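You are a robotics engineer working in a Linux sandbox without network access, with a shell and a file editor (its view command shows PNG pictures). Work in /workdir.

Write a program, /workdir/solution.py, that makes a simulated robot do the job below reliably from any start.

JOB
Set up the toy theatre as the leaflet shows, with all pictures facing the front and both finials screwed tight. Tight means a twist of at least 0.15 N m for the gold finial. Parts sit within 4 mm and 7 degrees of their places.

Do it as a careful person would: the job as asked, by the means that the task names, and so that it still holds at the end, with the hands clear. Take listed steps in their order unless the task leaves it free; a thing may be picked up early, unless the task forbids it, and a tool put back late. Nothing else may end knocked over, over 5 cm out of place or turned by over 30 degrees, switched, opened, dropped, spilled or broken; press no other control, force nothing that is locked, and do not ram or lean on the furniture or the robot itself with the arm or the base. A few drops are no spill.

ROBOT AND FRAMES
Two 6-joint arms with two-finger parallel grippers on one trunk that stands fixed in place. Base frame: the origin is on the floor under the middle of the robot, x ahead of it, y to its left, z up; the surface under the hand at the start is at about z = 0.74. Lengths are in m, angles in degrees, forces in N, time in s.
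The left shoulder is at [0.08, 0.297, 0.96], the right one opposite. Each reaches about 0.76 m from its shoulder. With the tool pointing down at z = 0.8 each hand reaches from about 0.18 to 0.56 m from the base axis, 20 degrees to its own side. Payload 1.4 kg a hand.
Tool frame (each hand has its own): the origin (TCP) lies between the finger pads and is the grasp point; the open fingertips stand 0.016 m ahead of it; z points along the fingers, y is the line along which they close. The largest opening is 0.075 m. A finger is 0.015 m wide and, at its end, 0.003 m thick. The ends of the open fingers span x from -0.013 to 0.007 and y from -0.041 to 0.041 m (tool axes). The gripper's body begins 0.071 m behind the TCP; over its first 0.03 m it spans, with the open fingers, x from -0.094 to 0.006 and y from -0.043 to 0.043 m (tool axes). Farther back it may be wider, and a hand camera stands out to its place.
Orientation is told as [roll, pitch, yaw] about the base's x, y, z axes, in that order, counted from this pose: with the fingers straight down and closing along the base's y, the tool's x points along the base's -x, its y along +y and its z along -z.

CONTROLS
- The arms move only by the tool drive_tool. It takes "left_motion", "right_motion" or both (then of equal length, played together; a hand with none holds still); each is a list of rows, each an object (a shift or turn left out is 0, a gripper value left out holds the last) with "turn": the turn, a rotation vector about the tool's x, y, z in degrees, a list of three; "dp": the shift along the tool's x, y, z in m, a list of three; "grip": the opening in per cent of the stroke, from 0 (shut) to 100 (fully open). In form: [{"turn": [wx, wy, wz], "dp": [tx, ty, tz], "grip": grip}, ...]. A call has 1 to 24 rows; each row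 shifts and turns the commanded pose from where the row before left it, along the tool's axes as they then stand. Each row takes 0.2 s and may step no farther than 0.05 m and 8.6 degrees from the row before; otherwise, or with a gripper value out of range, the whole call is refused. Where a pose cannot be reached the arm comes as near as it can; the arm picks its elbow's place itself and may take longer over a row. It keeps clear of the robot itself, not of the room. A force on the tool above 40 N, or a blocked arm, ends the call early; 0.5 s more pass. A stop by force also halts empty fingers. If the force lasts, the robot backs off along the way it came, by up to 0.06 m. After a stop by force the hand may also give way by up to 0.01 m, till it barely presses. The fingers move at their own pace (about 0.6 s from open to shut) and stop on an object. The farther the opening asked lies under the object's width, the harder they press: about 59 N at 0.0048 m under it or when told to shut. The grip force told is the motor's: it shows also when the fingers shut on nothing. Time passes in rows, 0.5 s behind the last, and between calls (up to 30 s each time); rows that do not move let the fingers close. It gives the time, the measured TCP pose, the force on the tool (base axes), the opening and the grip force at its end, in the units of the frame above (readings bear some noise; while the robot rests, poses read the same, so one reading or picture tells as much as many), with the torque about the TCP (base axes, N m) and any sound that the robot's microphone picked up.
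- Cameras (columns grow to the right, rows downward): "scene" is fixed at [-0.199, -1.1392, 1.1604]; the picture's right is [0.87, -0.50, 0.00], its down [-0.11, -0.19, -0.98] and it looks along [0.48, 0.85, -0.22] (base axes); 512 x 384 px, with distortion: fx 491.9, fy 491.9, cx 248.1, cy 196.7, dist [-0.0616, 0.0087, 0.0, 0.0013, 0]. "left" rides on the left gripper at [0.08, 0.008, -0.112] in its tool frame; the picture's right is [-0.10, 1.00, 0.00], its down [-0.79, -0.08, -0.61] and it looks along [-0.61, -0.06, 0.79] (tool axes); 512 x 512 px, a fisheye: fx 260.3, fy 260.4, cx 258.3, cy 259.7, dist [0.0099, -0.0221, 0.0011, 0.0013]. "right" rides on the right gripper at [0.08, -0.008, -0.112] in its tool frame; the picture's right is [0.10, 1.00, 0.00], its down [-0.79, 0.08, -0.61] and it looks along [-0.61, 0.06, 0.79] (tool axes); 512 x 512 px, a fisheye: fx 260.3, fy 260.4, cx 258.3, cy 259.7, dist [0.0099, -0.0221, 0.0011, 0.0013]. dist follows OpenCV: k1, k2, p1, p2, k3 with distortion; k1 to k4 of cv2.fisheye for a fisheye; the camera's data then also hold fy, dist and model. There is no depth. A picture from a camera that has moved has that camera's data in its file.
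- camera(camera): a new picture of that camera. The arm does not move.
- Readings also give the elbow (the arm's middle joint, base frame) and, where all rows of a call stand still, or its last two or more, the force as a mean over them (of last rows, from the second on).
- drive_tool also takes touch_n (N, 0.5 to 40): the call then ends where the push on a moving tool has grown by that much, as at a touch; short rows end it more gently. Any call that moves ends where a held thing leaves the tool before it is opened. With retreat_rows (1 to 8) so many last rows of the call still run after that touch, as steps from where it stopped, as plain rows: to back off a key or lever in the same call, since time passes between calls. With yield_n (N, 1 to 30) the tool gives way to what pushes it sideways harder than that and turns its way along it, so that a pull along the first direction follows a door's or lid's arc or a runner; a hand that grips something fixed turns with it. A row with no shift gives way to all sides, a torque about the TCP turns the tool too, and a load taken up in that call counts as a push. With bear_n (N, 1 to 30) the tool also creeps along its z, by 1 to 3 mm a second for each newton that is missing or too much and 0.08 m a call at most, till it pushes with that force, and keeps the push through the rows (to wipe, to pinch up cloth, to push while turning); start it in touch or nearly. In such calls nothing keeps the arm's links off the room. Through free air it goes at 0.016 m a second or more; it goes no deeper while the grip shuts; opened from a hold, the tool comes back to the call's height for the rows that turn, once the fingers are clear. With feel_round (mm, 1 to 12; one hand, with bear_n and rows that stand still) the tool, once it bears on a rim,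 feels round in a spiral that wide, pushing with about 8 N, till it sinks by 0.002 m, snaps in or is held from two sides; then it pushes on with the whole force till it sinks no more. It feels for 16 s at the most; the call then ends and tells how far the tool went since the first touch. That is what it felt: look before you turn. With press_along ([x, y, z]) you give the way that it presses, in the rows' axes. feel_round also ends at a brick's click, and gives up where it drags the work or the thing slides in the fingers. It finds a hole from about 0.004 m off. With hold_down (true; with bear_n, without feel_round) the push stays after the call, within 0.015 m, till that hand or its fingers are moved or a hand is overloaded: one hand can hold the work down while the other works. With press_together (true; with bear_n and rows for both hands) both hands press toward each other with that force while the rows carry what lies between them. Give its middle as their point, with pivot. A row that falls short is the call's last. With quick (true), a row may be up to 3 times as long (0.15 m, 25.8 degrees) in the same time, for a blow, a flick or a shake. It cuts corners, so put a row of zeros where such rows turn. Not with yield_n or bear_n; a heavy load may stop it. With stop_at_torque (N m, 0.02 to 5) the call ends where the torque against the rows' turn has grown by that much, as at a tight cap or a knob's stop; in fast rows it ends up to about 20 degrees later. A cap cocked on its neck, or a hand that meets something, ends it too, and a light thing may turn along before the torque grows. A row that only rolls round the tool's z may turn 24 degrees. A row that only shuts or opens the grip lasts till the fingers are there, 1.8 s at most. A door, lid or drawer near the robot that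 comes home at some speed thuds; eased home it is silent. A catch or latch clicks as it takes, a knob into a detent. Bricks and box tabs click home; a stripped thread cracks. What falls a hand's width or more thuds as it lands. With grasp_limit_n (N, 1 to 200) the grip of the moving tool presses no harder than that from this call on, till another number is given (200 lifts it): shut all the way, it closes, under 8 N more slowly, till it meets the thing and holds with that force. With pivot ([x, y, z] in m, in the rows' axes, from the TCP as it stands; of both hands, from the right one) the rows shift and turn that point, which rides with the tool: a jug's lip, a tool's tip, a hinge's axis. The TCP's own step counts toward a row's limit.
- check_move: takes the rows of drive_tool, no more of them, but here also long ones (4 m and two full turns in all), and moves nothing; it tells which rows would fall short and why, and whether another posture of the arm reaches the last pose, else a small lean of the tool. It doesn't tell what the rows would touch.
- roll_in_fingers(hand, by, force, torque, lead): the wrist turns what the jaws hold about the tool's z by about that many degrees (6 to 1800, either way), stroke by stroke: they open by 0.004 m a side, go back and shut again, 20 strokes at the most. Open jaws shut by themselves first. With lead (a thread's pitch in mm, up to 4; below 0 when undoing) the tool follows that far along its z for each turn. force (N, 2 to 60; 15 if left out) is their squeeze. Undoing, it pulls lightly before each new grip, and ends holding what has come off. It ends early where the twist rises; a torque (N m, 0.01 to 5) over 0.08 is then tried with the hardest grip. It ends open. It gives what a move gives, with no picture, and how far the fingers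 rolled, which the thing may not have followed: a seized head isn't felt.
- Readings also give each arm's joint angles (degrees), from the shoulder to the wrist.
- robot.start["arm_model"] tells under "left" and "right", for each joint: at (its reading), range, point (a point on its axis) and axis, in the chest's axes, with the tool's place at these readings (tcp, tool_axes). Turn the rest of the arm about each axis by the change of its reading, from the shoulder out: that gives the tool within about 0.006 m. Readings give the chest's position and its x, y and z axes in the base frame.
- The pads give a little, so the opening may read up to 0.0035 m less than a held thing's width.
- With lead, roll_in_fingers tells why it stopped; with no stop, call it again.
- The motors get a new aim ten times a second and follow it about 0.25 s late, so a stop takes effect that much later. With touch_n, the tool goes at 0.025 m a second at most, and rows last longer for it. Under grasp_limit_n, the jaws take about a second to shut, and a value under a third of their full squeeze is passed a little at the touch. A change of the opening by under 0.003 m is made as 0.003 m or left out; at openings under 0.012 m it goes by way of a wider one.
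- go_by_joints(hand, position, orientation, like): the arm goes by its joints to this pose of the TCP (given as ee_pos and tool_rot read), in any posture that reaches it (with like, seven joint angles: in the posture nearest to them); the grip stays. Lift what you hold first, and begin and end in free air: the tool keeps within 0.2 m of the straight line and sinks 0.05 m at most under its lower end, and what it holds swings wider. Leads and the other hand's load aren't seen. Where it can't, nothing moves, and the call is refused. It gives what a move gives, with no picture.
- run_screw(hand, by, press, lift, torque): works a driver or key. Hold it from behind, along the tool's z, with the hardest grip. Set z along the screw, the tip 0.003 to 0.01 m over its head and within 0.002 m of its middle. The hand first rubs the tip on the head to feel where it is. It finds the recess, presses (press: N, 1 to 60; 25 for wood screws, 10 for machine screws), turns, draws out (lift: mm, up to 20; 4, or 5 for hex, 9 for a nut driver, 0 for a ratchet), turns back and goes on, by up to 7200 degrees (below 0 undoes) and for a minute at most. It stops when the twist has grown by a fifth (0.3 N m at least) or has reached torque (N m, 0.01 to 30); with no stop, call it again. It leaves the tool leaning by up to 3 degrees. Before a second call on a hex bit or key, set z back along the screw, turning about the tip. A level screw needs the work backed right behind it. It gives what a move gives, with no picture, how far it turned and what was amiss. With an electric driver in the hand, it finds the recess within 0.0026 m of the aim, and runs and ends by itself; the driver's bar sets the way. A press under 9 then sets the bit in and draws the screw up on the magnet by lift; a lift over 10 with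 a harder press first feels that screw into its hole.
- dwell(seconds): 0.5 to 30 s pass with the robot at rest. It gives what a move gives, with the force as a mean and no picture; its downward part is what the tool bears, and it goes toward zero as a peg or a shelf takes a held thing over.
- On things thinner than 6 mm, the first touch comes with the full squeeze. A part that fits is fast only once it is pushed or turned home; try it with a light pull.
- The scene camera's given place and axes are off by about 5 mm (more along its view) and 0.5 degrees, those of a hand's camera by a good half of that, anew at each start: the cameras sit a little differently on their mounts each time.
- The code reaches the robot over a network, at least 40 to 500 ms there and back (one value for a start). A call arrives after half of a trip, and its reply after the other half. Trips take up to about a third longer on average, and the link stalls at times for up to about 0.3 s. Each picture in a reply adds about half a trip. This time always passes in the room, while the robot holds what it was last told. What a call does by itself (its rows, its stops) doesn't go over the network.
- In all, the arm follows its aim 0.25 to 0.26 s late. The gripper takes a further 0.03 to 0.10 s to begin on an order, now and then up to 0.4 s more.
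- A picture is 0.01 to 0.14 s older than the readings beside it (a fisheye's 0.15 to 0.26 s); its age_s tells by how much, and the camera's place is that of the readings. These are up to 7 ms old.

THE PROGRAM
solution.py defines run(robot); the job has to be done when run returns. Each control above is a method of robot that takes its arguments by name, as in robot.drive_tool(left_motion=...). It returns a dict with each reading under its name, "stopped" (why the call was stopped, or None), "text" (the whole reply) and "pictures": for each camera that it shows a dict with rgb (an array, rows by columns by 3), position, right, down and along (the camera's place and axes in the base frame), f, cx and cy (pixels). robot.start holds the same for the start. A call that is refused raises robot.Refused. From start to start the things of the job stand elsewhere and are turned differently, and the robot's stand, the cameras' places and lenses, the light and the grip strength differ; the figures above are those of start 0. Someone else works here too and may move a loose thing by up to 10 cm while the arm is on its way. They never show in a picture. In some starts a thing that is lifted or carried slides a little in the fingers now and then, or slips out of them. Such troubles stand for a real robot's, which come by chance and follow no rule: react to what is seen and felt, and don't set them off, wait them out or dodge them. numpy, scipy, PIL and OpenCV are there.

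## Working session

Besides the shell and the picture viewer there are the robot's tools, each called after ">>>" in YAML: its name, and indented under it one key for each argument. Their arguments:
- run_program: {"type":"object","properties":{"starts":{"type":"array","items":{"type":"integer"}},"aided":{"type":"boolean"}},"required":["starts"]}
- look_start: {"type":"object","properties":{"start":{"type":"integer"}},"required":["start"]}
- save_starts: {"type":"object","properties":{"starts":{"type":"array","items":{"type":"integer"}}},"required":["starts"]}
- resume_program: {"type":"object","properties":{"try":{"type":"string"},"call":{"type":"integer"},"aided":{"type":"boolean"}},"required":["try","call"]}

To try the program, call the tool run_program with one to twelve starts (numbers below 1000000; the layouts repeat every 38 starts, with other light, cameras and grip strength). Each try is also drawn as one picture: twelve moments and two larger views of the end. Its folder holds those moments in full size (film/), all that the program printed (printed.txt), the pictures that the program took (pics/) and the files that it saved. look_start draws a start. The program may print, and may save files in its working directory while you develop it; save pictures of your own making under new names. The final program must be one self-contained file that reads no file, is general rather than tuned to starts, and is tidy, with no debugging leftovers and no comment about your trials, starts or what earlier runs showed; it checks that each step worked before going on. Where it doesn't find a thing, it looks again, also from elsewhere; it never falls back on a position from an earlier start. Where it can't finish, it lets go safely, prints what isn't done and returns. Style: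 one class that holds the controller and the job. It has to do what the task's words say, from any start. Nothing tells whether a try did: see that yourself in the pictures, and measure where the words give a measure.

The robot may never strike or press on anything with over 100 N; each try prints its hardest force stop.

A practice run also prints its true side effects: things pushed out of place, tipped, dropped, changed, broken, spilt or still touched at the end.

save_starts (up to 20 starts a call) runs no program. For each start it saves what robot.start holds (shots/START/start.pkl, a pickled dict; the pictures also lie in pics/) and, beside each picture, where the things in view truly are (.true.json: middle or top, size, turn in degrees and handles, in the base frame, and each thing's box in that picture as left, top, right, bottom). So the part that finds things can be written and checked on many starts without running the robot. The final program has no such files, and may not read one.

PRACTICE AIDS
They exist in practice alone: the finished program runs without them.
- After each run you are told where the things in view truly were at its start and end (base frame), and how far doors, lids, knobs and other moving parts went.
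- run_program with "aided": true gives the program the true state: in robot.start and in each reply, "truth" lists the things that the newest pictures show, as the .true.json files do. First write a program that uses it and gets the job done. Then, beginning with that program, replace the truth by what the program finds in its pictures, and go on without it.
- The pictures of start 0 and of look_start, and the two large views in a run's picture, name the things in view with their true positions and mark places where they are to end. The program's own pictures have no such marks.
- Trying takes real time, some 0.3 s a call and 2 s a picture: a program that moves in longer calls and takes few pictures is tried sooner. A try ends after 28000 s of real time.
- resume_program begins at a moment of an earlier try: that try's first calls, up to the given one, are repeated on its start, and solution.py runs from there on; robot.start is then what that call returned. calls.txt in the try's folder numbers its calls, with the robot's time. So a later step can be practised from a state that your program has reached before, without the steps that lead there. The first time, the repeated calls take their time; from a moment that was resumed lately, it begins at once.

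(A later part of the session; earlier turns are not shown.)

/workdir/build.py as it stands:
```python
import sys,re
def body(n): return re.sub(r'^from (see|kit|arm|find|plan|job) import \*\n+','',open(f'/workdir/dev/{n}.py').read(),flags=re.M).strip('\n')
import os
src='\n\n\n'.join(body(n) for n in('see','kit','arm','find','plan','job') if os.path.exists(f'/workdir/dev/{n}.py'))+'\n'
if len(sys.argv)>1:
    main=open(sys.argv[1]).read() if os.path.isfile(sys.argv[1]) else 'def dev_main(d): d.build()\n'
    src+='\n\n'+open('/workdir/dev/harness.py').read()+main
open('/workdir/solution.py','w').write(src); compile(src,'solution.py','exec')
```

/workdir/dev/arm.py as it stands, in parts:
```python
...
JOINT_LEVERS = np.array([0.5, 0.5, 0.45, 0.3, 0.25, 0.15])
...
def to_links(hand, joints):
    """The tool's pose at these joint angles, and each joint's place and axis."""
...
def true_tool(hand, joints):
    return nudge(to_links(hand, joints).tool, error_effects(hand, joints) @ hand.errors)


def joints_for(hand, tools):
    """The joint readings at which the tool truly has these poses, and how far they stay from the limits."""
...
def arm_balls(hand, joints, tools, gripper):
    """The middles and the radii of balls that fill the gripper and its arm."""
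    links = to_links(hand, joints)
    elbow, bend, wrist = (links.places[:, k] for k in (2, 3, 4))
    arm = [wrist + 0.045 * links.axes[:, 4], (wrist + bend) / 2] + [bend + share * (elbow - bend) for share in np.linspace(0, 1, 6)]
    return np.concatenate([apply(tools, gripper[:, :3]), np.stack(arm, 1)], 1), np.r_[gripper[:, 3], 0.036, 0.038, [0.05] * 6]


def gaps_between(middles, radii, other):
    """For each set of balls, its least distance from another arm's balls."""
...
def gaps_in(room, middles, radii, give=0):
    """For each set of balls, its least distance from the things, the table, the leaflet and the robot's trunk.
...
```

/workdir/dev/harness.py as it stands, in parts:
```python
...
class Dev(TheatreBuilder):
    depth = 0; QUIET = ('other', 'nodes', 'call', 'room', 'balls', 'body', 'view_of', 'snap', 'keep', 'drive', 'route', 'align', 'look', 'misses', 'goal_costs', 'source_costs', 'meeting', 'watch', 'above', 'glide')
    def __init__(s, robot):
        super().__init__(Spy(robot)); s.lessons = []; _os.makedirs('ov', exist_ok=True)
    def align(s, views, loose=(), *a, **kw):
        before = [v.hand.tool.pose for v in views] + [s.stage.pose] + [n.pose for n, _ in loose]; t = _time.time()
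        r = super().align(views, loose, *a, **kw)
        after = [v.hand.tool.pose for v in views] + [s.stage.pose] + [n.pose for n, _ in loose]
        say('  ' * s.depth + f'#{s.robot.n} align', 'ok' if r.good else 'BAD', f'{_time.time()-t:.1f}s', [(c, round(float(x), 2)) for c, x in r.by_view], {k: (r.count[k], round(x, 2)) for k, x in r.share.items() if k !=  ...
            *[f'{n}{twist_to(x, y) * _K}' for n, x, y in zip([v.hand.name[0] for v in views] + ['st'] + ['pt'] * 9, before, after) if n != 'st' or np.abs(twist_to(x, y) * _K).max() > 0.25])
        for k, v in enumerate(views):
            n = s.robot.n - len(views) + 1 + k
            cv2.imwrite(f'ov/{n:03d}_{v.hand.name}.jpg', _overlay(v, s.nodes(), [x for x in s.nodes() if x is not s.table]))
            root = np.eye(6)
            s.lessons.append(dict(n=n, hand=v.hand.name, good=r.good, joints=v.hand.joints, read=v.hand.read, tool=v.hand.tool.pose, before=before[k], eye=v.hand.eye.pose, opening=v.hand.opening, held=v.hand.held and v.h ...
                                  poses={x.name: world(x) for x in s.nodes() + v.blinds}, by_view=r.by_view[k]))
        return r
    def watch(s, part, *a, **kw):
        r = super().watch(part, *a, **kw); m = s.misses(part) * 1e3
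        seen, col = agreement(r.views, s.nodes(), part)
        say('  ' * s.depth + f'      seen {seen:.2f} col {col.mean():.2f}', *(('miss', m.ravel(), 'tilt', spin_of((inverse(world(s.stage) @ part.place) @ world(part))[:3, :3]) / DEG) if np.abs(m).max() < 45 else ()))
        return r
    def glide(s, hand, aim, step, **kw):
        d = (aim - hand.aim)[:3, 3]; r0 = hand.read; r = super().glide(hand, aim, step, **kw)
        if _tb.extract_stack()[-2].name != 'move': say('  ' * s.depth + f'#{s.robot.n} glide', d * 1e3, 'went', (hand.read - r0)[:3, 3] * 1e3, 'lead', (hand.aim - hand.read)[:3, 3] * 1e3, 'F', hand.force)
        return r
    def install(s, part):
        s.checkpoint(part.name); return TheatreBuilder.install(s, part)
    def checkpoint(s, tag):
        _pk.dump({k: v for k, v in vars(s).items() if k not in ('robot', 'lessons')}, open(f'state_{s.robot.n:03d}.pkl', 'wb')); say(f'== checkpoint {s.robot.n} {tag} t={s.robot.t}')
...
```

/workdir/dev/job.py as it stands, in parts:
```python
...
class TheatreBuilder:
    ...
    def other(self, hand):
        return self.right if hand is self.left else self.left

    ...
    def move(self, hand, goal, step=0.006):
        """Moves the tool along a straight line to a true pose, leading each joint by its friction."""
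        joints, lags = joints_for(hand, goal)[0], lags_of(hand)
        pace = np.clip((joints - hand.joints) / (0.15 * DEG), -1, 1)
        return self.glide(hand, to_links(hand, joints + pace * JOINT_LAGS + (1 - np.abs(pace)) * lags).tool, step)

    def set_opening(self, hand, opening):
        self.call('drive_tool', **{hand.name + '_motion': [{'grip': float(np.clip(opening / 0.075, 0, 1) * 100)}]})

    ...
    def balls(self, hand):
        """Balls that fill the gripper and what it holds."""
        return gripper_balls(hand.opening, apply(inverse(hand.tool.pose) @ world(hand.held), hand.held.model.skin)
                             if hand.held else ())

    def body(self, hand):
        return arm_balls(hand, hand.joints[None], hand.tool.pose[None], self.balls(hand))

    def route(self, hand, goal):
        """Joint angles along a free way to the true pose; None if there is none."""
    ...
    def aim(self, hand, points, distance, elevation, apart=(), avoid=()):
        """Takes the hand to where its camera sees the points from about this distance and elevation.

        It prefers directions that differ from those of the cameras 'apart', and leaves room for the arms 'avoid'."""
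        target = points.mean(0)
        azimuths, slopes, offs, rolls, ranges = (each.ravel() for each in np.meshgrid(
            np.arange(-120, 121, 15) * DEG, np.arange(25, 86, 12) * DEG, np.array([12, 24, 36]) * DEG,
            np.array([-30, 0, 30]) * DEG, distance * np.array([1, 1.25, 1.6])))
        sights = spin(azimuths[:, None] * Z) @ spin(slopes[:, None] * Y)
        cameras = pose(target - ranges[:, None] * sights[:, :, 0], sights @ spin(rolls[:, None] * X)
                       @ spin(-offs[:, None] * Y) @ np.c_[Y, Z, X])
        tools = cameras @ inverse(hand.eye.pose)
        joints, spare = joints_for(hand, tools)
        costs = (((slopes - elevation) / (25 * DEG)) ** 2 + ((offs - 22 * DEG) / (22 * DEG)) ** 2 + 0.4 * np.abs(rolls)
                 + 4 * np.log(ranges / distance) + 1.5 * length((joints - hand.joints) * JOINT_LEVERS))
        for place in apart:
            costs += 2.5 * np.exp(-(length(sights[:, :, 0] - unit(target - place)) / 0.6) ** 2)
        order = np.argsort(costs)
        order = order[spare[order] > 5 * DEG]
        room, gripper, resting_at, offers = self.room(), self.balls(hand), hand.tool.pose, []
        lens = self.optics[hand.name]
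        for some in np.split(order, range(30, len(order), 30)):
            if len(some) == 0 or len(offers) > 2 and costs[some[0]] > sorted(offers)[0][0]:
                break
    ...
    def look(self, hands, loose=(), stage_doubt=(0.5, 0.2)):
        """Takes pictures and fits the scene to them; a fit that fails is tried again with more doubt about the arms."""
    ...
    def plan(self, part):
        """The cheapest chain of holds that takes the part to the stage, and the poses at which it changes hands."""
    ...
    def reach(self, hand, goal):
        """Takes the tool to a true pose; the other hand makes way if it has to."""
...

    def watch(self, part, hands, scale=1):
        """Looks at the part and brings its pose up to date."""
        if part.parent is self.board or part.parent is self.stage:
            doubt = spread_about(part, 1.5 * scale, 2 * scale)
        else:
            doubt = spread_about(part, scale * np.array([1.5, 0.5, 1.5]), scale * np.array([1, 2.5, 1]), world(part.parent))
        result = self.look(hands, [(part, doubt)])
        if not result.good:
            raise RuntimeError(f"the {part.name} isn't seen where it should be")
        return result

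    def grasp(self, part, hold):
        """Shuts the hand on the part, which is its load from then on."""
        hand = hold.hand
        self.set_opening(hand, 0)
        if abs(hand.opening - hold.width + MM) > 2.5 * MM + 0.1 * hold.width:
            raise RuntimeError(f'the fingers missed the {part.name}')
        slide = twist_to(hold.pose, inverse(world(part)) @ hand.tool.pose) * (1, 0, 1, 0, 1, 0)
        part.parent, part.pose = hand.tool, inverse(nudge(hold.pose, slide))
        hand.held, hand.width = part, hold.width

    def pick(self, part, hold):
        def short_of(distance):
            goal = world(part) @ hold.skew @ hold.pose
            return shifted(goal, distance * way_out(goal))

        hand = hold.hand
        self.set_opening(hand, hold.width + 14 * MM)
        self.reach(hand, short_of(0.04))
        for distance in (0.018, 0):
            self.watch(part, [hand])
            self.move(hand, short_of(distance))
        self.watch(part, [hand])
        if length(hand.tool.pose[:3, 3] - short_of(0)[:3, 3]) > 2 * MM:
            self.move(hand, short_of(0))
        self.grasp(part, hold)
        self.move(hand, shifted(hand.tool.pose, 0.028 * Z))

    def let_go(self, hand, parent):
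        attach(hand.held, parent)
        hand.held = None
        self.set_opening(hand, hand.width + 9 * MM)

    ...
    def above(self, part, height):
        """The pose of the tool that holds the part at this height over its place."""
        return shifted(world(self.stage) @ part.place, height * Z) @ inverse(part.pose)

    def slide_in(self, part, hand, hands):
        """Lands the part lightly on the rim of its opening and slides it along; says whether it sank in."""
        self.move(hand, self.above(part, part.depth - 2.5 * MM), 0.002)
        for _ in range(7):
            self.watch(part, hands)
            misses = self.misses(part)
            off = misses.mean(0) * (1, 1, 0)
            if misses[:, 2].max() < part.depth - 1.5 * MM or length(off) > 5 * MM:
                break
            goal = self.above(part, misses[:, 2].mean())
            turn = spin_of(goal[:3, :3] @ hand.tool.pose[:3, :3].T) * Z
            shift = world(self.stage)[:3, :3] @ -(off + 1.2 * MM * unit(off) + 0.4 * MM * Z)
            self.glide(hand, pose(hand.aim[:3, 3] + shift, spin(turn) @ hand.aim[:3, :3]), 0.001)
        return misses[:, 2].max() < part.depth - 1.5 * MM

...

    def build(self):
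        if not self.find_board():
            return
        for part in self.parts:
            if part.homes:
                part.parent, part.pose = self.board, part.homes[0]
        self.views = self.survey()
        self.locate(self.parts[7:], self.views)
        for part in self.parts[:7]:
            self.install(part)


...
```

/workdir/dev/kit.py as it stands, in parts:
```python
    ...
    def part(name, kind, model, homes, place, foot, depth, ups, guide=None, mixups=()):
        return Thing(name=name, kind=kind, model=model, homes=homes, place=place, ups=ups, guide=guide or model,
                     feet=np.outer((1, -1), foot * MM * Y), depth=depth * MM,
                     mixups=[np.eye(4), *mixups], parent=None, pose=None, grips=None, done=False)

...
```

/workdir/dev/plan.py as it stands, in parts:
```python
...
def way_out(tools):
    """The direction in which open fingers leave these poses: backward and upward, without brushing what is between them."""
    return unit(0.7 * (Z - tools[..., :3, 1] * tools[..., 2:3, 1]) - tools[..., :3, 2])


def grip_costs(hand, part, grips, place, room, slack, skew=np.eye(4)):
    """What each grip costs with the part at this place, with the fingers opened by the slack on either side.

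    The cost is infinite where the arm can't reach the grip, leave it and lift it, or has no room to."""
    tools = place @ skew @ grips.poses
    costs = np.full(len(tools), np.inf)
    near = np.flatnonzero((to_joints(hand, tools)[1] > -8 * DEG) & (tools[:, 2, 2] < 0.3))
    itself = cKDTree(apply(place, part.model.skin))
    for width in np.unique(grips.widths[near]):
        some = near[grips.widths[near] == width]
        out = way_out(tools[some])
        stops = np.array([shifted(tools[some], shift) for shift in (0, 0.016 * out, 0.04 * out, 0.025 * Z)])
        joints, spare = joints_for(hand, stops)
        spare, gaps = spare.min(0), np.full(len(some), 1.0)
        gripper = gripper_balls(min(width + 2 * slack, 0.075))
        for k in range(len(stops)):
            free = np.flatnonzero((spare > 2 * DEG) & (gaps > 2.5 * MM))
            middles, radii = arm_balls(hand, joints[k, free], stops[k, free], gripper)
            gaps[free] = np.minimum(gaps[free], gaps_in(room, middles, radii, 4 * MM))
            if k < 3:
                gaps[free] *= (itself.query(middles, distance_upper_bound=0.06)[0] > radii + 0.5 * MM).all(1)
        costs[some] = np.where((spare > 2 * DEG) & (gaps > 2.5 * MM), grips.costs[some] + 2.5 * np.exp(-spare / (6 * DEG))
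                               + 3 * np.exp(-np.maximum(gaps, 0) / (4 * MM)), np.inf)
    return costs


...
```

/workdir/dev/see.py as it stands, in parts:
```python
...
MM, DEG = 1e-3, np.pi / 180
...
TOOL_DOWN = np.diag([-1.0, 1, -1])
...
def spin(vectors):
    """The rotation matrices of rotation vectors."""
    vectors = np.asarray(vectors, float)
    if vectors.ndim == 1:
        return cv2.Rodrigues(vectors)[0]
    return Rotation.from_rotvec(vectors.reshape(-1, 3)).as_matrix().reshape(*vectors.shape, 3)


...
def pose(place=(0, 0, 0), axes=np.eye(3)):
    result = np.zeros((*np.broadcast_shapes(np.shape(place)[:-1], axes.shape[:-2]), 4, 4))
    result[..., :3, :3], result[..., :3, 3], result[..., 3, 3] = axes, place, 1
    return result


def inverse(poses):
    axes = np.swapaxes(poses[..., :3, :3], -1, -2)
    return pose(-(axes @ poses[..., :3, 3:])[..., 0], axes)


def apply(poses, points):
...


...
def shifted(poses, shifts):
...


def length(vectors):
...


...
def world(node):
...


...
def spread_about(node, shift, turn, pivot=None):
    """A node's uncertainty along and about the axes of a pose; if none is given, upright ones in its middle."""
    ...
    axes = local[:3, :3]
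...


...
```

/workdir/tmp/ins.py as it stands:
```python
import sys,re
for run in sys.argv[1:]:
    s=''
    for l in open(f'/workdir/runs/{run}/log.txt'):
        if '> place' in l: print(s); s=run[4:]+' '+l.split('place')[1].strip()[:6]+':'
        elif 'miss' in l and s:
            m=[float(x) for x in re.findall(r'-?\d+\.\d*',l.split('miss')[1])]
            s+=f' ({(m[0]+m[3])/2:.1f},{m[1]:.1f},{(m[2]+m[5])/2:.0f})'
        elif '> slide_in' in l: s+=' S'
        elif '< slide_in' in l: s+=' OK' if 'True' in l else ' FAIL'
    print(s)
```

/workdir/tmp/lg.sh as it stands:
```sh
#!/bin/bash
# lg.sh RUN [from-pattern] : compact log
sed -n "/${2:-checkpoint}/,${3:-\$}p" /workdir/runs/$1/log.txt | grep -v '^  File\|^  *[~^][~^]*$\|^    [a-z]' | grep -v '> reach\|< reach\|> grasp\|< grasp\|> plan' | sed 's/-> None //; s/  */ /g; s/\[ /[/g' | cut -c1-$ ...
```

```bash
cd /workdir; tmp/lg.sh 018_start11 '> slide_in' '/< place/' | head -64 | grep -v align | cut -c1-150;  tmp/lg.sh 018_start23 '> place oak' '/> slide_in/' | head -20; tmp/lg.sh 018_start23 '> place flower' '/> slide_in/' | head -20
```

```text
 #26 > slide_in flower bank left [left,right]
 #27 < move left [371. -61.5 792.5] 0.002 6.6s F[-1.6 0.3 3.7] w3.4 err[0.4 1.2 2. 0.1 -0.3 -0.1]
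 seen 0.85 col 0.52 miss [-0.8 -0.3 10.4 -1.1 -0.3 10.4] tilt [0. 0.9 -0.2]
 #30 glide [2.1 0.6 -0.4] went [0.3 0.1 -0.1] lead [0.7 0.5 -6.6] F [-2.9 1.9 1.8]
 seen 0.83 col 0.53 miss [-0.3 -0.2 10.6 -0.4 -0.2 10.2] tilt [0.3 0.1 -0.1]
 #33 glide [1.4 0.7 -0.4] went [0.4 -0.1 0. ] lead [1.7 1.3 -7. ] F [-2.2 1.9 2.9]
 seen 0.82 col 0.52 miss [-0.1 -0.1 10.8 -0.2 -0.1 10.3] tilt [0.3 -0. -0.1]
 #36 glide [1.2 0.6 -0.4] went [0.5 0.1 0.1] lead [2.4 1.8 -7.6] F [-2. 0.8 3.8]
 seen 0.81 col 0.51 miss [-0.1 -0.2 11.1 -0.2 -0.2 10.5] tilt [0.4 0.6 -0. ]
 #39 glide [0.8 1.1 -0.4] went [0.3 0.5 0. ] lead [3. 2.5 -8. ] F [-2.2 -0.1 3.1]
 seen 0.83 col 0.51 miss [-0.2 -0.1 10.9 -0.2 -0.1 11. ] tilt [-0. 1.5 0. ]
 #42 glide [1.3 0.7 -0.4] went [0.3 0.1 -0.1] lead [4. 3.1 -8.3] F [-2.1 0.8 4. ]
 seen 0.83 col 0.50 miss [0.4 0.1 10.8 0.5 0.1 10.7] tilt [0.1 0.8 0.1]
 #45 glide [-1.6 -0.4 -0.4] went [0.1 -0.1 0. ] lead [2.3 2.8 -8.7] F [-1.8 0.8 3.9]
 seen 0.82 col 0.50 miss [0.6 0.1 10.8 0.8 0.1 10.7] tilt [0. 0.5 0.1]
 #48 glide [-1.9 -0.2 -0.4] went [0. -0.2 0.1] lead [0.4 2.9 -9.2] F [0. -1.3 3.6]
 #48 < slide_in -> False 76.7s 
 #49 < move left [371.1 -61.5 803.9] 0.003 5.4s F[-0.7 0.3 -1.5] w3.4 err[-2.1 2.3 -2.6 0.4 0.4 -0.1]
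 seen 0.84 col 0.52 miss [-1.2 3.7 15.3 -0.9 3.7 14.7] tilt [0.4 0.7 0.2]
 #52 < move left [371.1 -61.2 801.1] 0.003 3.6s F[0.1 -0.6 -0.9] w3.4 err[1.4 -0.4 0.3 0.1 -0.1 0.2]
 seen 0.83 col 0.54 miss [0.8 0.2 16.8 0.8 0.2 16.6] tilt [0.1 0.9 0. ]
 #54 > slide_in flower bank left [left,right]
 #55 < move left [371.1 -61.4 792.3] 0.002 7.0s F[0.2 0.6 3.1] w3.4 err[0.5 -0.3 2.8 0. 0.1 -0.1]
 seen 0.83 col 0.52 miss [1.8 0.1 11.1 1.7 0.1 10.7] tilt [0.3 -1.3 -0. ]
 #58 glide [-2.9 -0.2 -0.4] went [-1. -0.6 0. ] lead [-4. 1.4 -7.4] F [2. -2. 2.7]
 seen 0.84 col 0.53 miss [2. 0.3 10.9 2.1 0.3 10.6] tilt [0.2 -2.8 0.1]
 #61 glide [-3.3 -0.5 -0.4] went [-0.7 -0.2 0.1] lead [-6.6 1.1 -7.9] F [0.9 0.3 2.1]
 seen 0.85 col 0.51 miss [2.2 0.3 10.9 2.5 0.3 10.6] tilt [0.2 -4.4 0.2]
 #64 glide [-3.6 -0.5 -0.4] went [-0.8 -0.5 -0.1] lead [-9.4 1.1 -8.2] F [1.6 -0.2 3.6]
 seen 0.86 col 0.52 miss [2. 0.2 10.6 2.5 0.2 10.6] tilt [0. -5.4 0.3]
 #67 glide [-3.4 -0.3 -0.4] went [-0.9 0. -0.2] lead [-11.9 0.8 -8.4] F [1.6 -0.6 3.2]
 seen 0.83 col 0.53 miss [2. 0.1 10.5 2.3 0.1 10.5] tilt [0. -6.2 0.2]
 #70 glide [-3.4 -0.2 -0.4] went [-0.5 0. 0.2] lead [-14.8 0.5 -9. ] F [2.7 -0.8 1.6]
 seen 0.86 col 0.53 miss [1.9 0. 10.4 2.1 0. 10.5] tilt [-0.1 -6.6 0.1]
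 #73 glide [-3.2 -0.1 -0.4] went [-3.1 -1.3 -0.5] lead [-15. 1.7 -8.9] F [1.2 0.1 2.9]
 seen 0.85 col 0.52 miss [-1. -1.4 9.3 -1.1 -1.4 9.9] tilt [-0.4 -6.5 -0.1]
 #76 glide [1.7 2.4 -0.4] went [0.2 0.2 0.1] lead [-13.5 3.9 -9.4] F [2.5 -0.3 2.5]
 #76 < slide_in -> False 82.9s 
 #77 < move left [371.3 -61.6 804.2] 0.003 6.9s F[-1.5 0.3 -0.3] w3.4 err[-2.2 -0.2 -0.9 0.1 0. -0.3]
 seen 0.85 col 0.55 miss [-3.1 -1.3 17.4 -3.8 -1.3 17.3] tilt [0.1 -0.1 -0.5]
 #80 < move left [371.2 -61.8 801.4] 0.003 3.8s F[-0.8 1.9 1.2] w3.4 err[-0.1 -0.9 -0.9 0.3 0.1 -0.3]
 seen 0.86 col 0.53 miss [-0.4 -0.6 15.6 -0.8 -0.6 15.2] tilt [0.3 0.4 -0.3]
 #82 > slide_in flower bank left [left,right]
 #83 < move left [371.3 -61.9 793. ] 0.002 5.5s F[-0.8 -1.3 1.1] w3.4 err[0.1 0.2 0.2 0.1 0.2 0.1]
 seen 0.82 col 0.54 miss [0. 0.4 8.3 0.1 0.4 8. ] tilt [0.2 0.2 0. ]
 #141 > place oak tree left
 #141 > park right
 #142 < travel right [270. -360. 970.] -> True 6.9s F[2.9 -0.4 0.8] w13.5 err[-0.1 1. -2.4 0.2 0.1 0.4]
 #142 < park -> True 6.9s 
 #143 < travel left [364.3 39. 877.8] -> True 5.5s F[-3.5 3.8 -0.7] w3.5 err[2. 2.1 1.4 -0. -0.4 0.1]
 #144 align ok 0.2s [(1003, 0.87)] {'stage': (515, 0.93), 'oak tree': (61, 0.79)} l[0. 0.9 -0. -0.1 -0.1 -0.1] pt[0.1 4.9 -1.6 1.7 0. -0.1]
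 seen 0.75 col 0.51 miss [3.7 7.1 30.2 3.8 7.1 29.4] tilt [1.6 -0.5 0.2]
 #145 < set_opening right 0 2.6s F[-0.1 0.3 -0.2] w0.0
 #145 > aim right array 0.19 0.6109 [[0.4 0.1 1. ]]
 #145 < aim -> False 0.5s 
 #146 align ok 0.1s [(1003, 0.87)] {'stage': (513, 0.94), 'oak tree': (67, 0.79)} l[-0. -0.1 0. 0.1 0. 0. ] st[0.3 -0. 0. 0. 0. 0. ] pt[-0.1 -0.2 -0.3 -0.6 -0.1 -0.7]
 seen 0.74 col 0.48 miss [3.8 6.8 29.8 3.5 6.8 29.3] tilt [1. -0.6 -0.5]
 #147 < move left [364.4 36.1 868.6] 0.003 3.8s F[0.1 0.1 0.2] w3.5 err[-0. -0.2 -0.9 0.2 0.1 -0.1]
 #148 align ok 0.1s [(988, 0.86)] {'stage': (548, 0.91), 'oak tree': (63, 0.79)} l[0.3 -0.4 -0.2 0.1 0.1 -0. ] pt[-0.1 2.1 -1.2 0.6 0.1 0.1]
 seen 0.75 col 0.46 miss [-0.7 2.5 17.3 -0.7 2.5 16.9] tilt [0.9 0.3 0. ]
 #149 < move left [364.1 35.2 866.7] 0.003 3.8s F[-0.7 0.4 -1.4] w3.5 err[0.4 1.2 -0.3 0.2 0.1 0.1]
 #150 align ok 0.1s [(957, 0.87)] {'stage': (539, 0.92), 'oak tree': (61, 0.8)} l[-0.9 -0.6 0.5 -0. 0. 0.1] pt[-0. -0.2 -0.3 -0.4 0. 0. ]
 seen 0.75 col 0.45 miss [-0.4 0.3 15. -0.4 0.3 15.1] tilt [-0.2 0.1 0.1]
 #150 > slide_in oak tree left [left]
 #18 > place flower bank left
 #19 < travel left [310.1 -55.7 815.4] -> True 6.7s F[-2.3 4. -0.1] w3.5 err[-0.5 -0. 0.8 -0.4 -0.2 0.3]
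 #20 align ok 0.2s [(840, 0.98)] {'stage': (591, 1.0), 'flower bank': (95, 0.91)} l[0.2 -3. 2.9 -0.1 0.5 -0.2] pt[0.3 0.8 1.5 2.4 -0.8 0.2]
 seen 0.80 col 0.69 miss [-3.9 1. 31.3 -2.9 1.1 27.7] tilt [2.5 -1.1 0.6]
 #21 < set_opening right 0 1.8s F[-0.5 0.5 0.4] w0.0
 #21 > aim right array 0.19 0.6109 [[0.3 0. 0.9]]
 #21 < aim -> False 1.3s 
 #22 align ok 0.1s [(839, 0.98)] {'stage': (589, 1.0), 'flower bank': (96, 0.89)} l[0.1 -0.2 0.1 0. 0. -0. ] pt[-0. 0. 0.3 0.4 0.1 -0. ]
 seen 0.81 col 0.72 miss [-3.9 0.9 32. -3. 1. 27.7] tilt [2.9 -1. 0.6]
 #23 < move left [310.3 -55.1 803.9] 0.003 4.0s F[2.2 -3.8 -1.2] w3.5 err[0.2 -0.4 0. -0.1 -0.1 -0.3]
 #24 align ok 0.1s [(825, 0.98)] {'stage': (573, 0.99), 'flower bank': (97, 0.88)} l[-0.6 -2.2 1. 0.1 0.2 0.3] pt[-0.2 0.1 -0.2 0.1 0.3 0. ]
 seen 0.80 col 0.65 miss [-1.6 -0.9 18. -2.4 -0.9 17.8] tilt [0.2 0.4 -0.6]
 #25 < move left [310.3 -55.1 801.1] 0.003 2.6s F[1. -2.4 0.3] w3.5 err[0.4 -0.6 0.3 -0.1 -0.2 -0. ]
 #26 align ok 0.1s [(787, 0.97)] {'stage': (538, 1.0), 'flower bank': (97, 0.8)} l[-0. -0.1 -0.3 -0. -0. -0.1] pt[-1.4 -0.1 -0.8 -0.8 2.5 0.2]
 seen 0.82 col 0.70 miss [-1.1 -0.7 15. -0.8 -0.7 16.4] tilt [-1. 2.3 0.2]
 #26 > slide_in flower bank left [left]
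```

```bash
cd /workdir; cat > dev/off.py <<'E'
import sys,pickle,glob,time; sys.path.insert(0,'/workdir/dev')
from job import *
import job
np.set_printoptions(precision=1,suppress=True,linewidth=200)
def state(path):
    if not path.endswith('.pkl'): path=sorted(glob.glob(f'/workdir/runs/{path}/state_*.pkl'))[-1]
    else: path='/workdir/runs/'+path
    d=TheatreBuilder.__new__(TheatreBuilder); vars(d).update(pickle.load(open(path,'rb'))); d.P={p.name:p for p in d.parts}; return d
E
cat > tmp/r2.py <<'E'
import sys; sys.path.insert(0,'/workdir/dev')
from off import *
for run,name in(('018_start11','tower'),('018_start23','night sky'),('018_start8','tower')):
    d=state(run); p=d.P[name]; c,H=d.plan(p); h=H[0].hand; g=world(p)@H[0].pose; g=shifted(g,0.04*way_out(g))
    room=d.room(); other=d.body(d.other(h))
    for tag,j in(('now',h.joints),('goal',joints_for(h,g)[0])):
        b=arm_balls(h,j[None],true_tool(h,j[None]),d.balls(h)); print(run,tag,j/DEG,true_tool(h,j)[:3,3]*1e3,gaps_in(room,*b)*1e3,gaps_between(*b,other)*1e3)
    t=time.time(); print([d.route(h,g) is not None for _ in range(4)],time.time()-t)
E
python tmp/r2.py
```

```text
018_start11 now [ 58.4 -14.1 135.    7.1 -23.1 -26.4] [298.2 -43.8 948.6] [25.] [1000.]
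018_start11 goal [ -3.2  12.8 112.9  50.1  14.3  91. ] [ 394.8 -322.1  873.8] [6.3] [1000.]
[False, False, False, False] 6.818981885910034
018_start23 now [-39.6  43.4  69.4  57.3 -12.  -53.8] [409.9   1.5 865.9] [20.2] [1000.]
018_start23 goal [ -2.6  31.   87.8  60.2 -29.8 -91.2] [468.3 233.3 882.1] [6.4] [1000.]
[False, False, False, False] 14.84991192817688
018_start8 now [ 34.6 -10.5 133.9   7.6   0.1  -9.3] [347.5 -89.2 952.2] [25.] [1000.]
018_start8 goal [-11.3  30.9  89.2  64.3  18.3  99.4] [ 426.5 -373.1  873.9] [6.3] [1000.]
[False, False, False, False] 7.673221588134766
```

```bash
cd /workdir; cat >> dev/off.py <<'E'
def put(h,T,opening=None):
    h.joints=joints_for(h,T)[0]; h.tool.pose=true_tool(h,h.joints); h.read=h.aim=to_links(h,h.joints).tool
    if opening is not None:
        h.opening=opening
        for f,s in zip(h.fingers,(1,-1)): f.pose=pose(s*opening/2*Y)
def hold(d,p,H):
    p.parent,p.pose=H.hand.tool,inverse(H.pose); H.hand.held=p; H.hand.width=H.width; put(H.hand,H.hand.tool.pose,H.width)
def fake_travel(d):
    def travel(h,g):
        ok=d.route(h,g) is not None
        if ok: put(h,g)
        else: print('   no route')
        return ok
    d.travel=travel
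E
ls runs/018_start23/*.pkl; cat > tmp/r3.py <<'E'
import sys; sys.path.insert(0,'/workdir/dev')
from off import *
for f in sorted(glob.glob('/workdir/runs/018_start23/state*.pkl'))[:6]:
    d=state(f.split('runs/')[1]); p=next(p for p in d.parts if p.parent is d.board); c,H=d.plan(p); H=H[0]; h=H.hand; w=d.other(h); fake_travel(d)
    hold(d,p,H); put(h,d.above(p,0.03)); put(w,pose((0.27,0.36*w.side,0.97),TOOL_DOWN),0)
    points=np.r_[apply(world(d.stage)@p.place,p.feet)+p.depth*Z,apply(world(p),p.model.skin[::200])]
    print(p.name,h.name,h.joints/DEG,d.aim(w,points,0.19,35*DEG,[world(h.eye)[:3,3]]),w.joints/DEG,(world(w.eye)[:3,3]-points.mean(0))*1e3,len(points))
E
python tmp/r3.py
```

```text
runs/018_start23/record.pkl
runs/018_start23/state_009.pkl
runs/018_start23/state_072.pkl
runs/018_start23/state_101.pkl
runs/018_start23/state_132.pkl
runs/018_start23/state_175.pkl
runs/018_start23/state_209.pkl
runs/018_start23/state_239.pkl
runs/018_start23/state_241.pkl
flower bank left [-57.9  54.   63.   63.1   0.4 -36.5] False [-14.7   2.  104.7  71.3   4.5  16.6] [-120.2 -346.6  290.3] 10
creature left [-49.6  37.3  80.   51.3  -9.9 -43.8] True [  0.9 -12.8 138.   26.7  52.7  18. ] [-137.8 -238.7  128.6] 13
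pine tree right [ 24.2  15.9 116.2  32.2  30.7  61.4] True [-36.   14.9  94.4  43.3 -29.2 -41.4] [  0.  242.8 182.9] 8
oak tree left [-45.1  39.9  73.2  67.   -0.1 -49.2] False [-14.4   2.1 104.5  71.    3.8  16.4] [-172.2 -400.4  253.7] 10
tower right [38.7 34.2 80.6 62.3  3.9 49.7] True [-54.9 -12.3 141.7  -2.3   5.8 -28.4] [-137.7  238.6  128.5] 10
mountain left [-40.6  45.4  67.1  57.8 -11.2 -52.6] True [  1.4   4.2 116.8  39.   53.2  62.1] [ -71.4 -266.2  128.5] 22
```

```bash
cd /workdir/dev; python - <<'E'
s=open('job.py').read()
a=s.index("        azimuths, slopes, offs, rolls, ranges ="); b=s.index("        for place in apart:")
s=s[:a]+'''        azimuths, slopes, rolls, ups, sides = self.chance.uniform((-150, 15, -70, 8, -25), (150, 85, 70, 42, 25), (9000, 5)).T * DEG
        ranges = distance * (1 + self.chance.random(len(slopes)) ** 2)
        sights = spin(azimuths[:, None] * Z) @ spin(slopes[:, None] * Y)
        cameras = pose(target - ranges[:, None] * sights[:, :, 0], sights @ spin(rolls[:, None] * X)
                       @ spin(sides[:, None] * Z - ups[:, None] * Y) @ np.c_[Y, Z, X])
        tools = cameras @ inverse(hand.eye.pose)
        joints, spare = joints_for(hand, tools)
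        costs = (((slopes - elevation) / (25 * DEG)) ** 2 + (np.hypot(ups - 22 * DEG, sides) / (25 * DEG)) ** 2
                 + 0.3 * np.abs(rolls) + 4 * np.log(ranges / distance) + 1.5 * length((joints - hand.joints) * JOINT_LEVERS))
'''+s[b:]
a=s.index("    def watch(self"); b=s.index("    def grasp(")
s=s[:a]+'''    def standoff(self, hand, goal, way, without=()):
        """How far the tool has to go from this pose in this direction to be clear of everything."""
        distances = np.arange(0.03, 0.125, 0.01)
        tools = shifted(goal, distances[:, None] * way)
        joints, spare = joints_for(hand, tools)
        gaps = gaps_in(self.room(without), *arm_balls(hand, joints, tools, self.balls(hand)))
        return distances[np.argmax(np.cumprod((spare > 2 * DEG) & (gaps > 0)) * np.minimum(gaps, 0.018) - 0.02 * distances)]

    def withdraw(self, hand, way):
        self.move(hand, shifted(hand.tool.pose, self.standoff(hand, hand.tool.pose, way) * way))

    def doubt(self, part, hands, scale):
        """How far the part may be from where it was last seen."""
        if any(part is hand.held for hand in self.hands):
            slip = scale if any(part is not hand.held for hand in hands) else 0.15
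            return spread_about(part, (1.5 * slip, 0.4, 1.5 * slip), (0.8, 2.5 * slip, 0.8), world(part.parent))
        if part.kind in ('cutout', 'post') and world(part)[2, 2] > 0.98:
            return spread_about(part, 0.5 * scale, scale * np.array([1.5 if part.kind == 'post' else 0.4, 2, 0.7]), world(part))
        return spread_about(part, 1.5 * scale, 2 * scale)

    def watch(self, part, hands, scale=1):
        """Looks at the part and brings its pose up to date."""
        result = self.look(hands, [(part, self.doubt(part, hands, scale))])
        if not result.good:
            raise RuntimeError(f"the {part.name} isn't seen where it should be")
        return result

'''+s[b:]
a=s.index("    def pick(self"); b=s.index("    def let_go(")
s=s[:a]+'''    def close_in(self, part, hold, grip, way, start, hands):
        """Brings the open hand from this distance to its hold on the part, looking as it goes, and shuts it."""
        def short_of(distance):
            goal = world(part) @ grip
            return shifted(goal, distance * way(goal))

        hand = hold.hand
        self.reach(hand, short_of(start))
        for distance in (*np.arange(start - 0.02, 0.012, -0.025), 0):
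            self.watch(part, hands)
            self.move(hand, short_of(distance))
        self.watch(part, hands)
        if length(hand.tool.pose[:3, 3] - short_of(0)[:3, 3]) > 2 * MM:
            self.move(hand, short_of(0))
        self.grasp(part, hold)

    def pick(self, part, hold):
        hand, goal = hold.hand, world(part) @ hold.skew @ hold.pose
        self.set_opening(hand, hold.width + 14 * MM)
        self.close_in(part, hold, hold.skew @ hold.pose, way_out, self.standoff(hand, goal, way_out(goal)), [hand])
        self.withdraw(hand, Z)

    def hand_over(self, part, giver, hold):
        self.reach(giver, hold.meeting @ inverse(part.pose))
        self.set_opening(hold.hand, hold.width + 0.02)
        self.close_in(part, hold, hold.pose, lambda tool: -tool[:3, 2], 0.05, self.hands)
        giver.held = None
        self.set_opening(giver, giver.width + 0.02)
        self.move(giver, giver.tool.pose @ pose(-0.05 * Z))

'''+s[b:]
a=s.index("    def slide_in(self"); b=s.index("    def build(")
s=s[:a]+'''    def peck(self, part, hand, hands):
        """Sets the part lightly on its opening till it sinks in, and learns from each miss; says whether it did."""
        bias = np.zeros(3)
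        for attempt in range(14):
            self.move(hand, self.above(part, part.depth + 7 * MM), 0.004)
            if attempt % 4 == 0:
                self.watch(part, hands)
            self.move(hand, shifted(self.above(part, part.depth - 3.5 * MM), bias), 0.002)
            self.watch(part, hands)
            misses = self.misses(part)
            if misses[:, 2].max() < part.depth - 1.5 * MM:
                return True
            bias = 0.8 * bias - 0.5 * world(self.stage)[:3, :3] @ np.clip(misses.mean(0) * (1, 1, 0), -2 * MM, 2 * MM)
        return False

    def place(self, part, hand):
        watcher = self.other(hand)
        goal = self.above(part, part.depth)
        self.reach(hand, shifted(goal, self.standoff(hand, goal, Z) * Z))
        self.watch(part, [hand])
        self.set_opening(watcher, 0)
        points = np.r_[apply(world(self.stage) @ part.place, part.feet) + part.depth * Z, apply(world(part), part.model.skin[::200])]
        hands = [hand, watcher] if self.aim(watcher, points, 0.19, 35 * DEG, [world(hand.eye)[:3, 3]]) else [hand]
        self.watch(part, hands, 2)
        while self.misses(part)[:, 2].min() > part.depth + 0.035:
            self.move(hand, self.above(part, self.misses(part)[:, 2].min() - 0.022))
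            self.watch(part, hands)
        if not self.peck(part, hand, hands):
            raise RuntimeError(f"the {part.name} doesn't go in")
        for press in (4, 8, 14):
            self.move(hand, self.above(part, -press * MM), 0.002)
            self.watch(part, hands)
            if self.misses(part)[:, 2].max() < 1.2 * MM:
                break
        self.move(hand, self.above(part, 0), 0.002)
        self.let_go(hand, self.stage)
        self.withdraw(hand, way_out(hand.tool.pose))
        self.watch(part, hands)

    def install(self, part):
        cost, holds = self.plan(part)
        if not holds:
            raise RuntimeError(f'no hand can take the {part.name} to its place')
        self.pick(part, holds[0])
        for giver, taker in zip(holds, holds[1:]):
            self.hand_over(part, giver.hand, taker)
        self.place(part, holds[-1].hand)

'''+s[b:]
s=s.replace("for part in self.parts[:7]:","for part in self.parts[:9]:")
open('job.py','w').write(s)
s=open('plan.py').read()
s=s.replace("""        spare, gaps = spare.min(0), np.full(len(some), 1.0)
""","""        spare, gaps, parting = spare.min(0), np.full(len(some), 1.0), np.zeros(len(some))
""")
s=s.replace("""                gaps[free] *= (itself.query(middles, distance_upper_bound=0.06)[0] > radii + 0.5 * MM).all(1)
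""","""                parting[free] = (itself.query(middles, distance_upper_bound=0.06)[0] - radii).min(1)
                gaps[free] *= parting[free] > 0.5 * MM
""")
s=s.replace("+ 3 * np.exp(-np.maximum(gaps, 0) / (4 * MM)), np.inf)","+ 3 * np.exp(-np.maximum(gaps, 0) / (4 * MM)) + 0.6 * (parting < 0.01), np.inf)")
open('plan.py','w').write(s)
s=open('harness.py').read()
s=s.replace("'above', 'glide')","'above', 'glide', 'doubt', 'standoff', 'withdraw', 'close_in', 'let_go')")
open('harness.py','w').write(s)
E
cd ..; sed -i "s/> slide_in/> peck/; s/< slide_in/< peck/" tmp/ins.py; time python tmp/r3.py;  python build.py dev && echo built
```

```text
flower bank left [-57.9  54.   63.   63.1   0.4 -36.5] True [-19.    2.1 136.5  56.8  58.2  78.8] [-132.7 -341.3  100.7] 10
creature left [-49.6  37.3  80.   51.3  -9.9 -43.8] True [  4.    2.2 150.  -12.9  45.8 -23.5] [-137.2 -173.7   79.4] 13
pine tree right [ 24.2  14.8 114.9  34.6  30.7  61.4] True [-28.2  29.8 107.6  -6.  -36.5  22.8] [-17.5 175.1  82.5] 8
   no route
oak tree left [-41.6  30.8  86.1  53.1 -11.2 -51.7] True [ 13.3  18.2 106.6  36.3  44.8   9.2] [ -65.6 -246.8  128.5] 10
tower right [38.5 33.4 78.9 64.8  3.9 49.9] True [-20.2  12.1 127.2  -6.1 -30.4  21.8] [-82.9 227.2  99.9] 10
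mountain left [-40.6  45.4  67.1  57.8 -11.2 -52.6] True [  7.8  28.  104.2  18.6  35.4 -20.9] [ -63.5 -142.5  108.8] 22
built
real	0m16.273s
user	0m16.268s
sys	0m0.200s
```

>>> run_program:
  starts: [8,23,11]

```text
start 8: the program ran to its end; ended at 445 s after 307 calls; force stops 0; side effects: none; picture: runs/019_start8/film.png
truly, at the start (base frame, m): flower bank cutout middle [0.333, 0.17, 0.765], turned -90.0 degrees; creature cutout middle [0.387, 0.169, 0.796], turned -90.0 degrees; oak tree cutout middle [0.443, 0.22, 0.804], turned -90.0 degrees; pine tree cutout middle [0.443, 0.12, 0.8], turned -90.0 degrees; tower cutout middle [0.44, -0.365, 0.81], turned -90.0 degrees; mountain cutout middle [0.501, 0.17, 0.791], turned -90.0 degrees; night sky cutout middle [0.559, 0.17, 0.815], turned -90.0 degrees; left curtain post middle [0.545, -0.323, 0.829], turned -90.0 degrees; right curtain post middle [0.391, -0.354, 0.754], turned -2.0 degrees; theatre arch middle [0.445, -0.25, 0.774], turned -180.0 degrees; gold finial middle [0.35, -0.315, 0.759], turned -90.0 degrees; gold finial middle [0.339, -0.41, 0.759], turned 102.0 degrees; theatre parts board middle [0.445, -0.08, 0.752], turned -90.0 degrees; theatre stage middle [0.47, -0.08, 0.755], turned -90.0 degrees
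truly, at the end (base frame, m): flower bank cutout middle [0.42, -0.08, 0.772], turned -90.0 degrees; creature cutout middle [0.444, -0.083, 0.804], turned -90.0 degrees; oak tree cutout middle [0.468, -0.022, 0.811], turned -90.0 degrees; pine tree cutout middle [0.468, -0.152, 0.807], turned -90.0 degrees; tower cutout middle [0.492, -0.122, 0.817], turned -90.0 degrees; mountain cutout middle [0.516, -0.08, 0.799], turned -90.0 degrees; night sky cutout middle [0.54, -0.08, 0.823], turned -90.0 degrees; left curtain post middle [0.4, 0.007, 0.834], turned -92.0 degrees; right curtain post middle [0.4, -0.167, 0.834], turned -88.0 degrees; theatre arch middle [0.445, -0.25, 0.774], turned -180.0 degrees; gold finial middle [0.35, -0.315, 0.759], turned -90.0 degrees; gold finial middle [0.339, -0.41, 0.759], turned 102.0 degrees; theatre stage middle [0.47, -0.08, 0.755], turned -90.0 degrees; theatre parts board middle [0.445, -0.08, 0.752], turned -90.0 degrees; theatre leaflet middle [0.77, -0.197, 0.873], turned -100.0 degrees; folded red t-shirt middle [0.6, -0.614, 0.771], turned -89.0 degrees
real 853s

start 23: the program ran to its end; ended at 460 s after 283 calls; force stops 0; side effects: none; picture: runs/019_start23/film.png
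truly, at the start (base frame, m): flower bank cutout middle [0.233, 0.22, 0.765], turned -90.0 degrees; creature cutout middle [0.287, 0.219, 0.796], turned -90.0 degrees; oak tree cutout middle [0.343, 0.27, 0.804], turned -90.0 degrees; pine tree cutout middle [0.343, 0.17, 0.8], turned -90.0 degrees; tower cutout middle [0.34, -0.315, 0.81], turned -90.0 degrees; mountain cutout middle [0.401, 0.22, 0.791], turned -90.0 degrees; night sky cutout middle [0.459, 0.22, 0.815], turned -90.0 degrees; left curtain post middle [0.445, -0.273, 0.829], turned -90.0 degrees; right curtain post middle [0.5, -0.329, 0.754], turned -119.0 degrees; theatre arch middle [0.345, -0.2, 0.774], turned -180.0 degrees; gold finial middle [0.25, -0.265, 0.759], turned -90.0 degrees; gold finial middle [0.254, -0.354, 0.759], turned -146.0 degrees; theatre stage middle [0.37, -0.03, 0.755], turned -90.0 degrees; theatre parts board middle [0.345, -0.03, 0.752], turned -90.0 degrees; theatre leaflet middle [0.671, -0.024, 0.873], turned -95.0 degrees
truly, at the end (base frame, m): flower bank cutout middle [0.32, -0.03, 0.772], turned -90.0 degrees; creature cutout middle [0.344, -0.033, 0.804], turned -90.0 degrees; oak tree cutout middle [0.368, 0.028, 0.811], turned -90.0 degrees; pine tree cutout middle [0.368, -0.102, 0.807], turned -90.0 degrees; tower cutout middle [0.392, -0.072, 0.817], turned -90.0 degrees; mountain cutout middle [0.416, -0.03, 0.799], turned -90.0 degrees; night sky cutout middle [0.44, -0.03, 0.823], turned -90.0 degrees; left curtain post middle [0.3, 0.057, 0.834], turned -92.0 degrees; right curtain post middle [0.493, -0.324, 0.754], turned -115.0 degrees; theatre arch middle [0.345, -0.2, 0.774], turned -180.0 degrees; gold finial middle [0.25, -0.265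, 0.759], turned -90.0 degrees; gold finial middle [0.254, -0.354, 0.759], turned -146.0 degrees; theatre parts board middle [0.345, -0.03, 0.752], turned -90.0 degrees; theatre stage middle [0.37, -0.03, 0.755], turned -90.0 degrees; theatre leaflet middle [0.671, -0.024, 0.873], turned -95.0 degrees
RuntimeError: the fingers missed the right post
real 862s

start 11: the program ran to its end; ended at 493 s after 276 calls; force stops 0; side effects: none; picture: runs/019_start11/film.png
truly, at the start (base frame, m): flower bank cutout middle [0.283, 0.22, 0.765], turned -90.0 degrees; creature cutout middle [0.337, 0.219, 0.796], turned -90.0 degrees; oak tree cutout middle [0.393, 0.27, 0.804], turned -90.0 degrees; pine tree cutout middle [0.393, 0.17, 0.8], turned -90.0 degrees; tower cutout middle [0.39, -0.315, 0.81], turned -90.0 degrees; mountain cutout middle [0.451, 0.22, 0.791], turned -90.0 degrees; night sky cutout middle [0.509, 0.22, 0.815], turned -90.0 degrees; left curtain post middle [0.581, -0.238, 0.748], turned 170.0 degrees; right curtain post middle [0.485, -0.389, 0.754], turned 85.0 degrees; theatre arch middle [0.395, -0.2, 0.774], turned -180.0 degrees; gold finial middle [0.318, -0.24, 0.759], turned 111.0 degrees; gold finial middle [0.328, -0.3, 0.759], turned 93.0 degrees; theatre parts board middle [0.395, -0.03, 0.752], turned -90.0 degrees; theatre stage middle [0.42, -0.03, 0.755], turned -90.0 degrees; folded red t-shirt middle [0.55, -0.564, 0.771], turned -89.0 degrees; folded red t-shirt middle [0.56, -0.56, 0.75], turned -91.0 degrees
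truly, at the end (base frame, m): flower bank cutout middle [0.37, -0.03, 0.772], turned -90.0 degrees; creature cutout middle [0.394, -0.033, 0.804], turned -90.0 degrees; oak tree cutout middle [0.418, 0.028, 0.811], turned -91.0 degrees; pine tree cutout middle [0.418, -0.102, 0.807], turned -90.0 degrees; tower cutout middle [0.442, -0.072, 0.817], turned -89.0 degrees; mountain cutout middle [0.466, -0.03, 0.799], turned -90.0 degrees; night sky cutout middle [0.49, -0.03, 0.823], turned -90.0 degrees; left curtain post middle [0.581, -0.238, 0.748], turned 170.0 degrees; right curtain post middle [0.485, -0.389, 0.754], turned 85.0 degrees; theatre arch middle [0.395, -0.2, 0.774], turned -180.0 degrees; gold finial middle [0.318, -0.24, 0.759], turned 111.0 degrees; gold finial middle [0.328, -0.3, 0.759], turned 93.0 degrees; theatre stage middle [0.42, -0.03, 0.755], turned -90.0 degrees; theatre parts board middle [0.395, -0.03, 0.752], turned -90.0 degrees; theatre leaflet middle [0.733, -0.076, 0.873], turned -100.0 degrees
RuntimeError: no hand can take the left post to its place
real 972s
```

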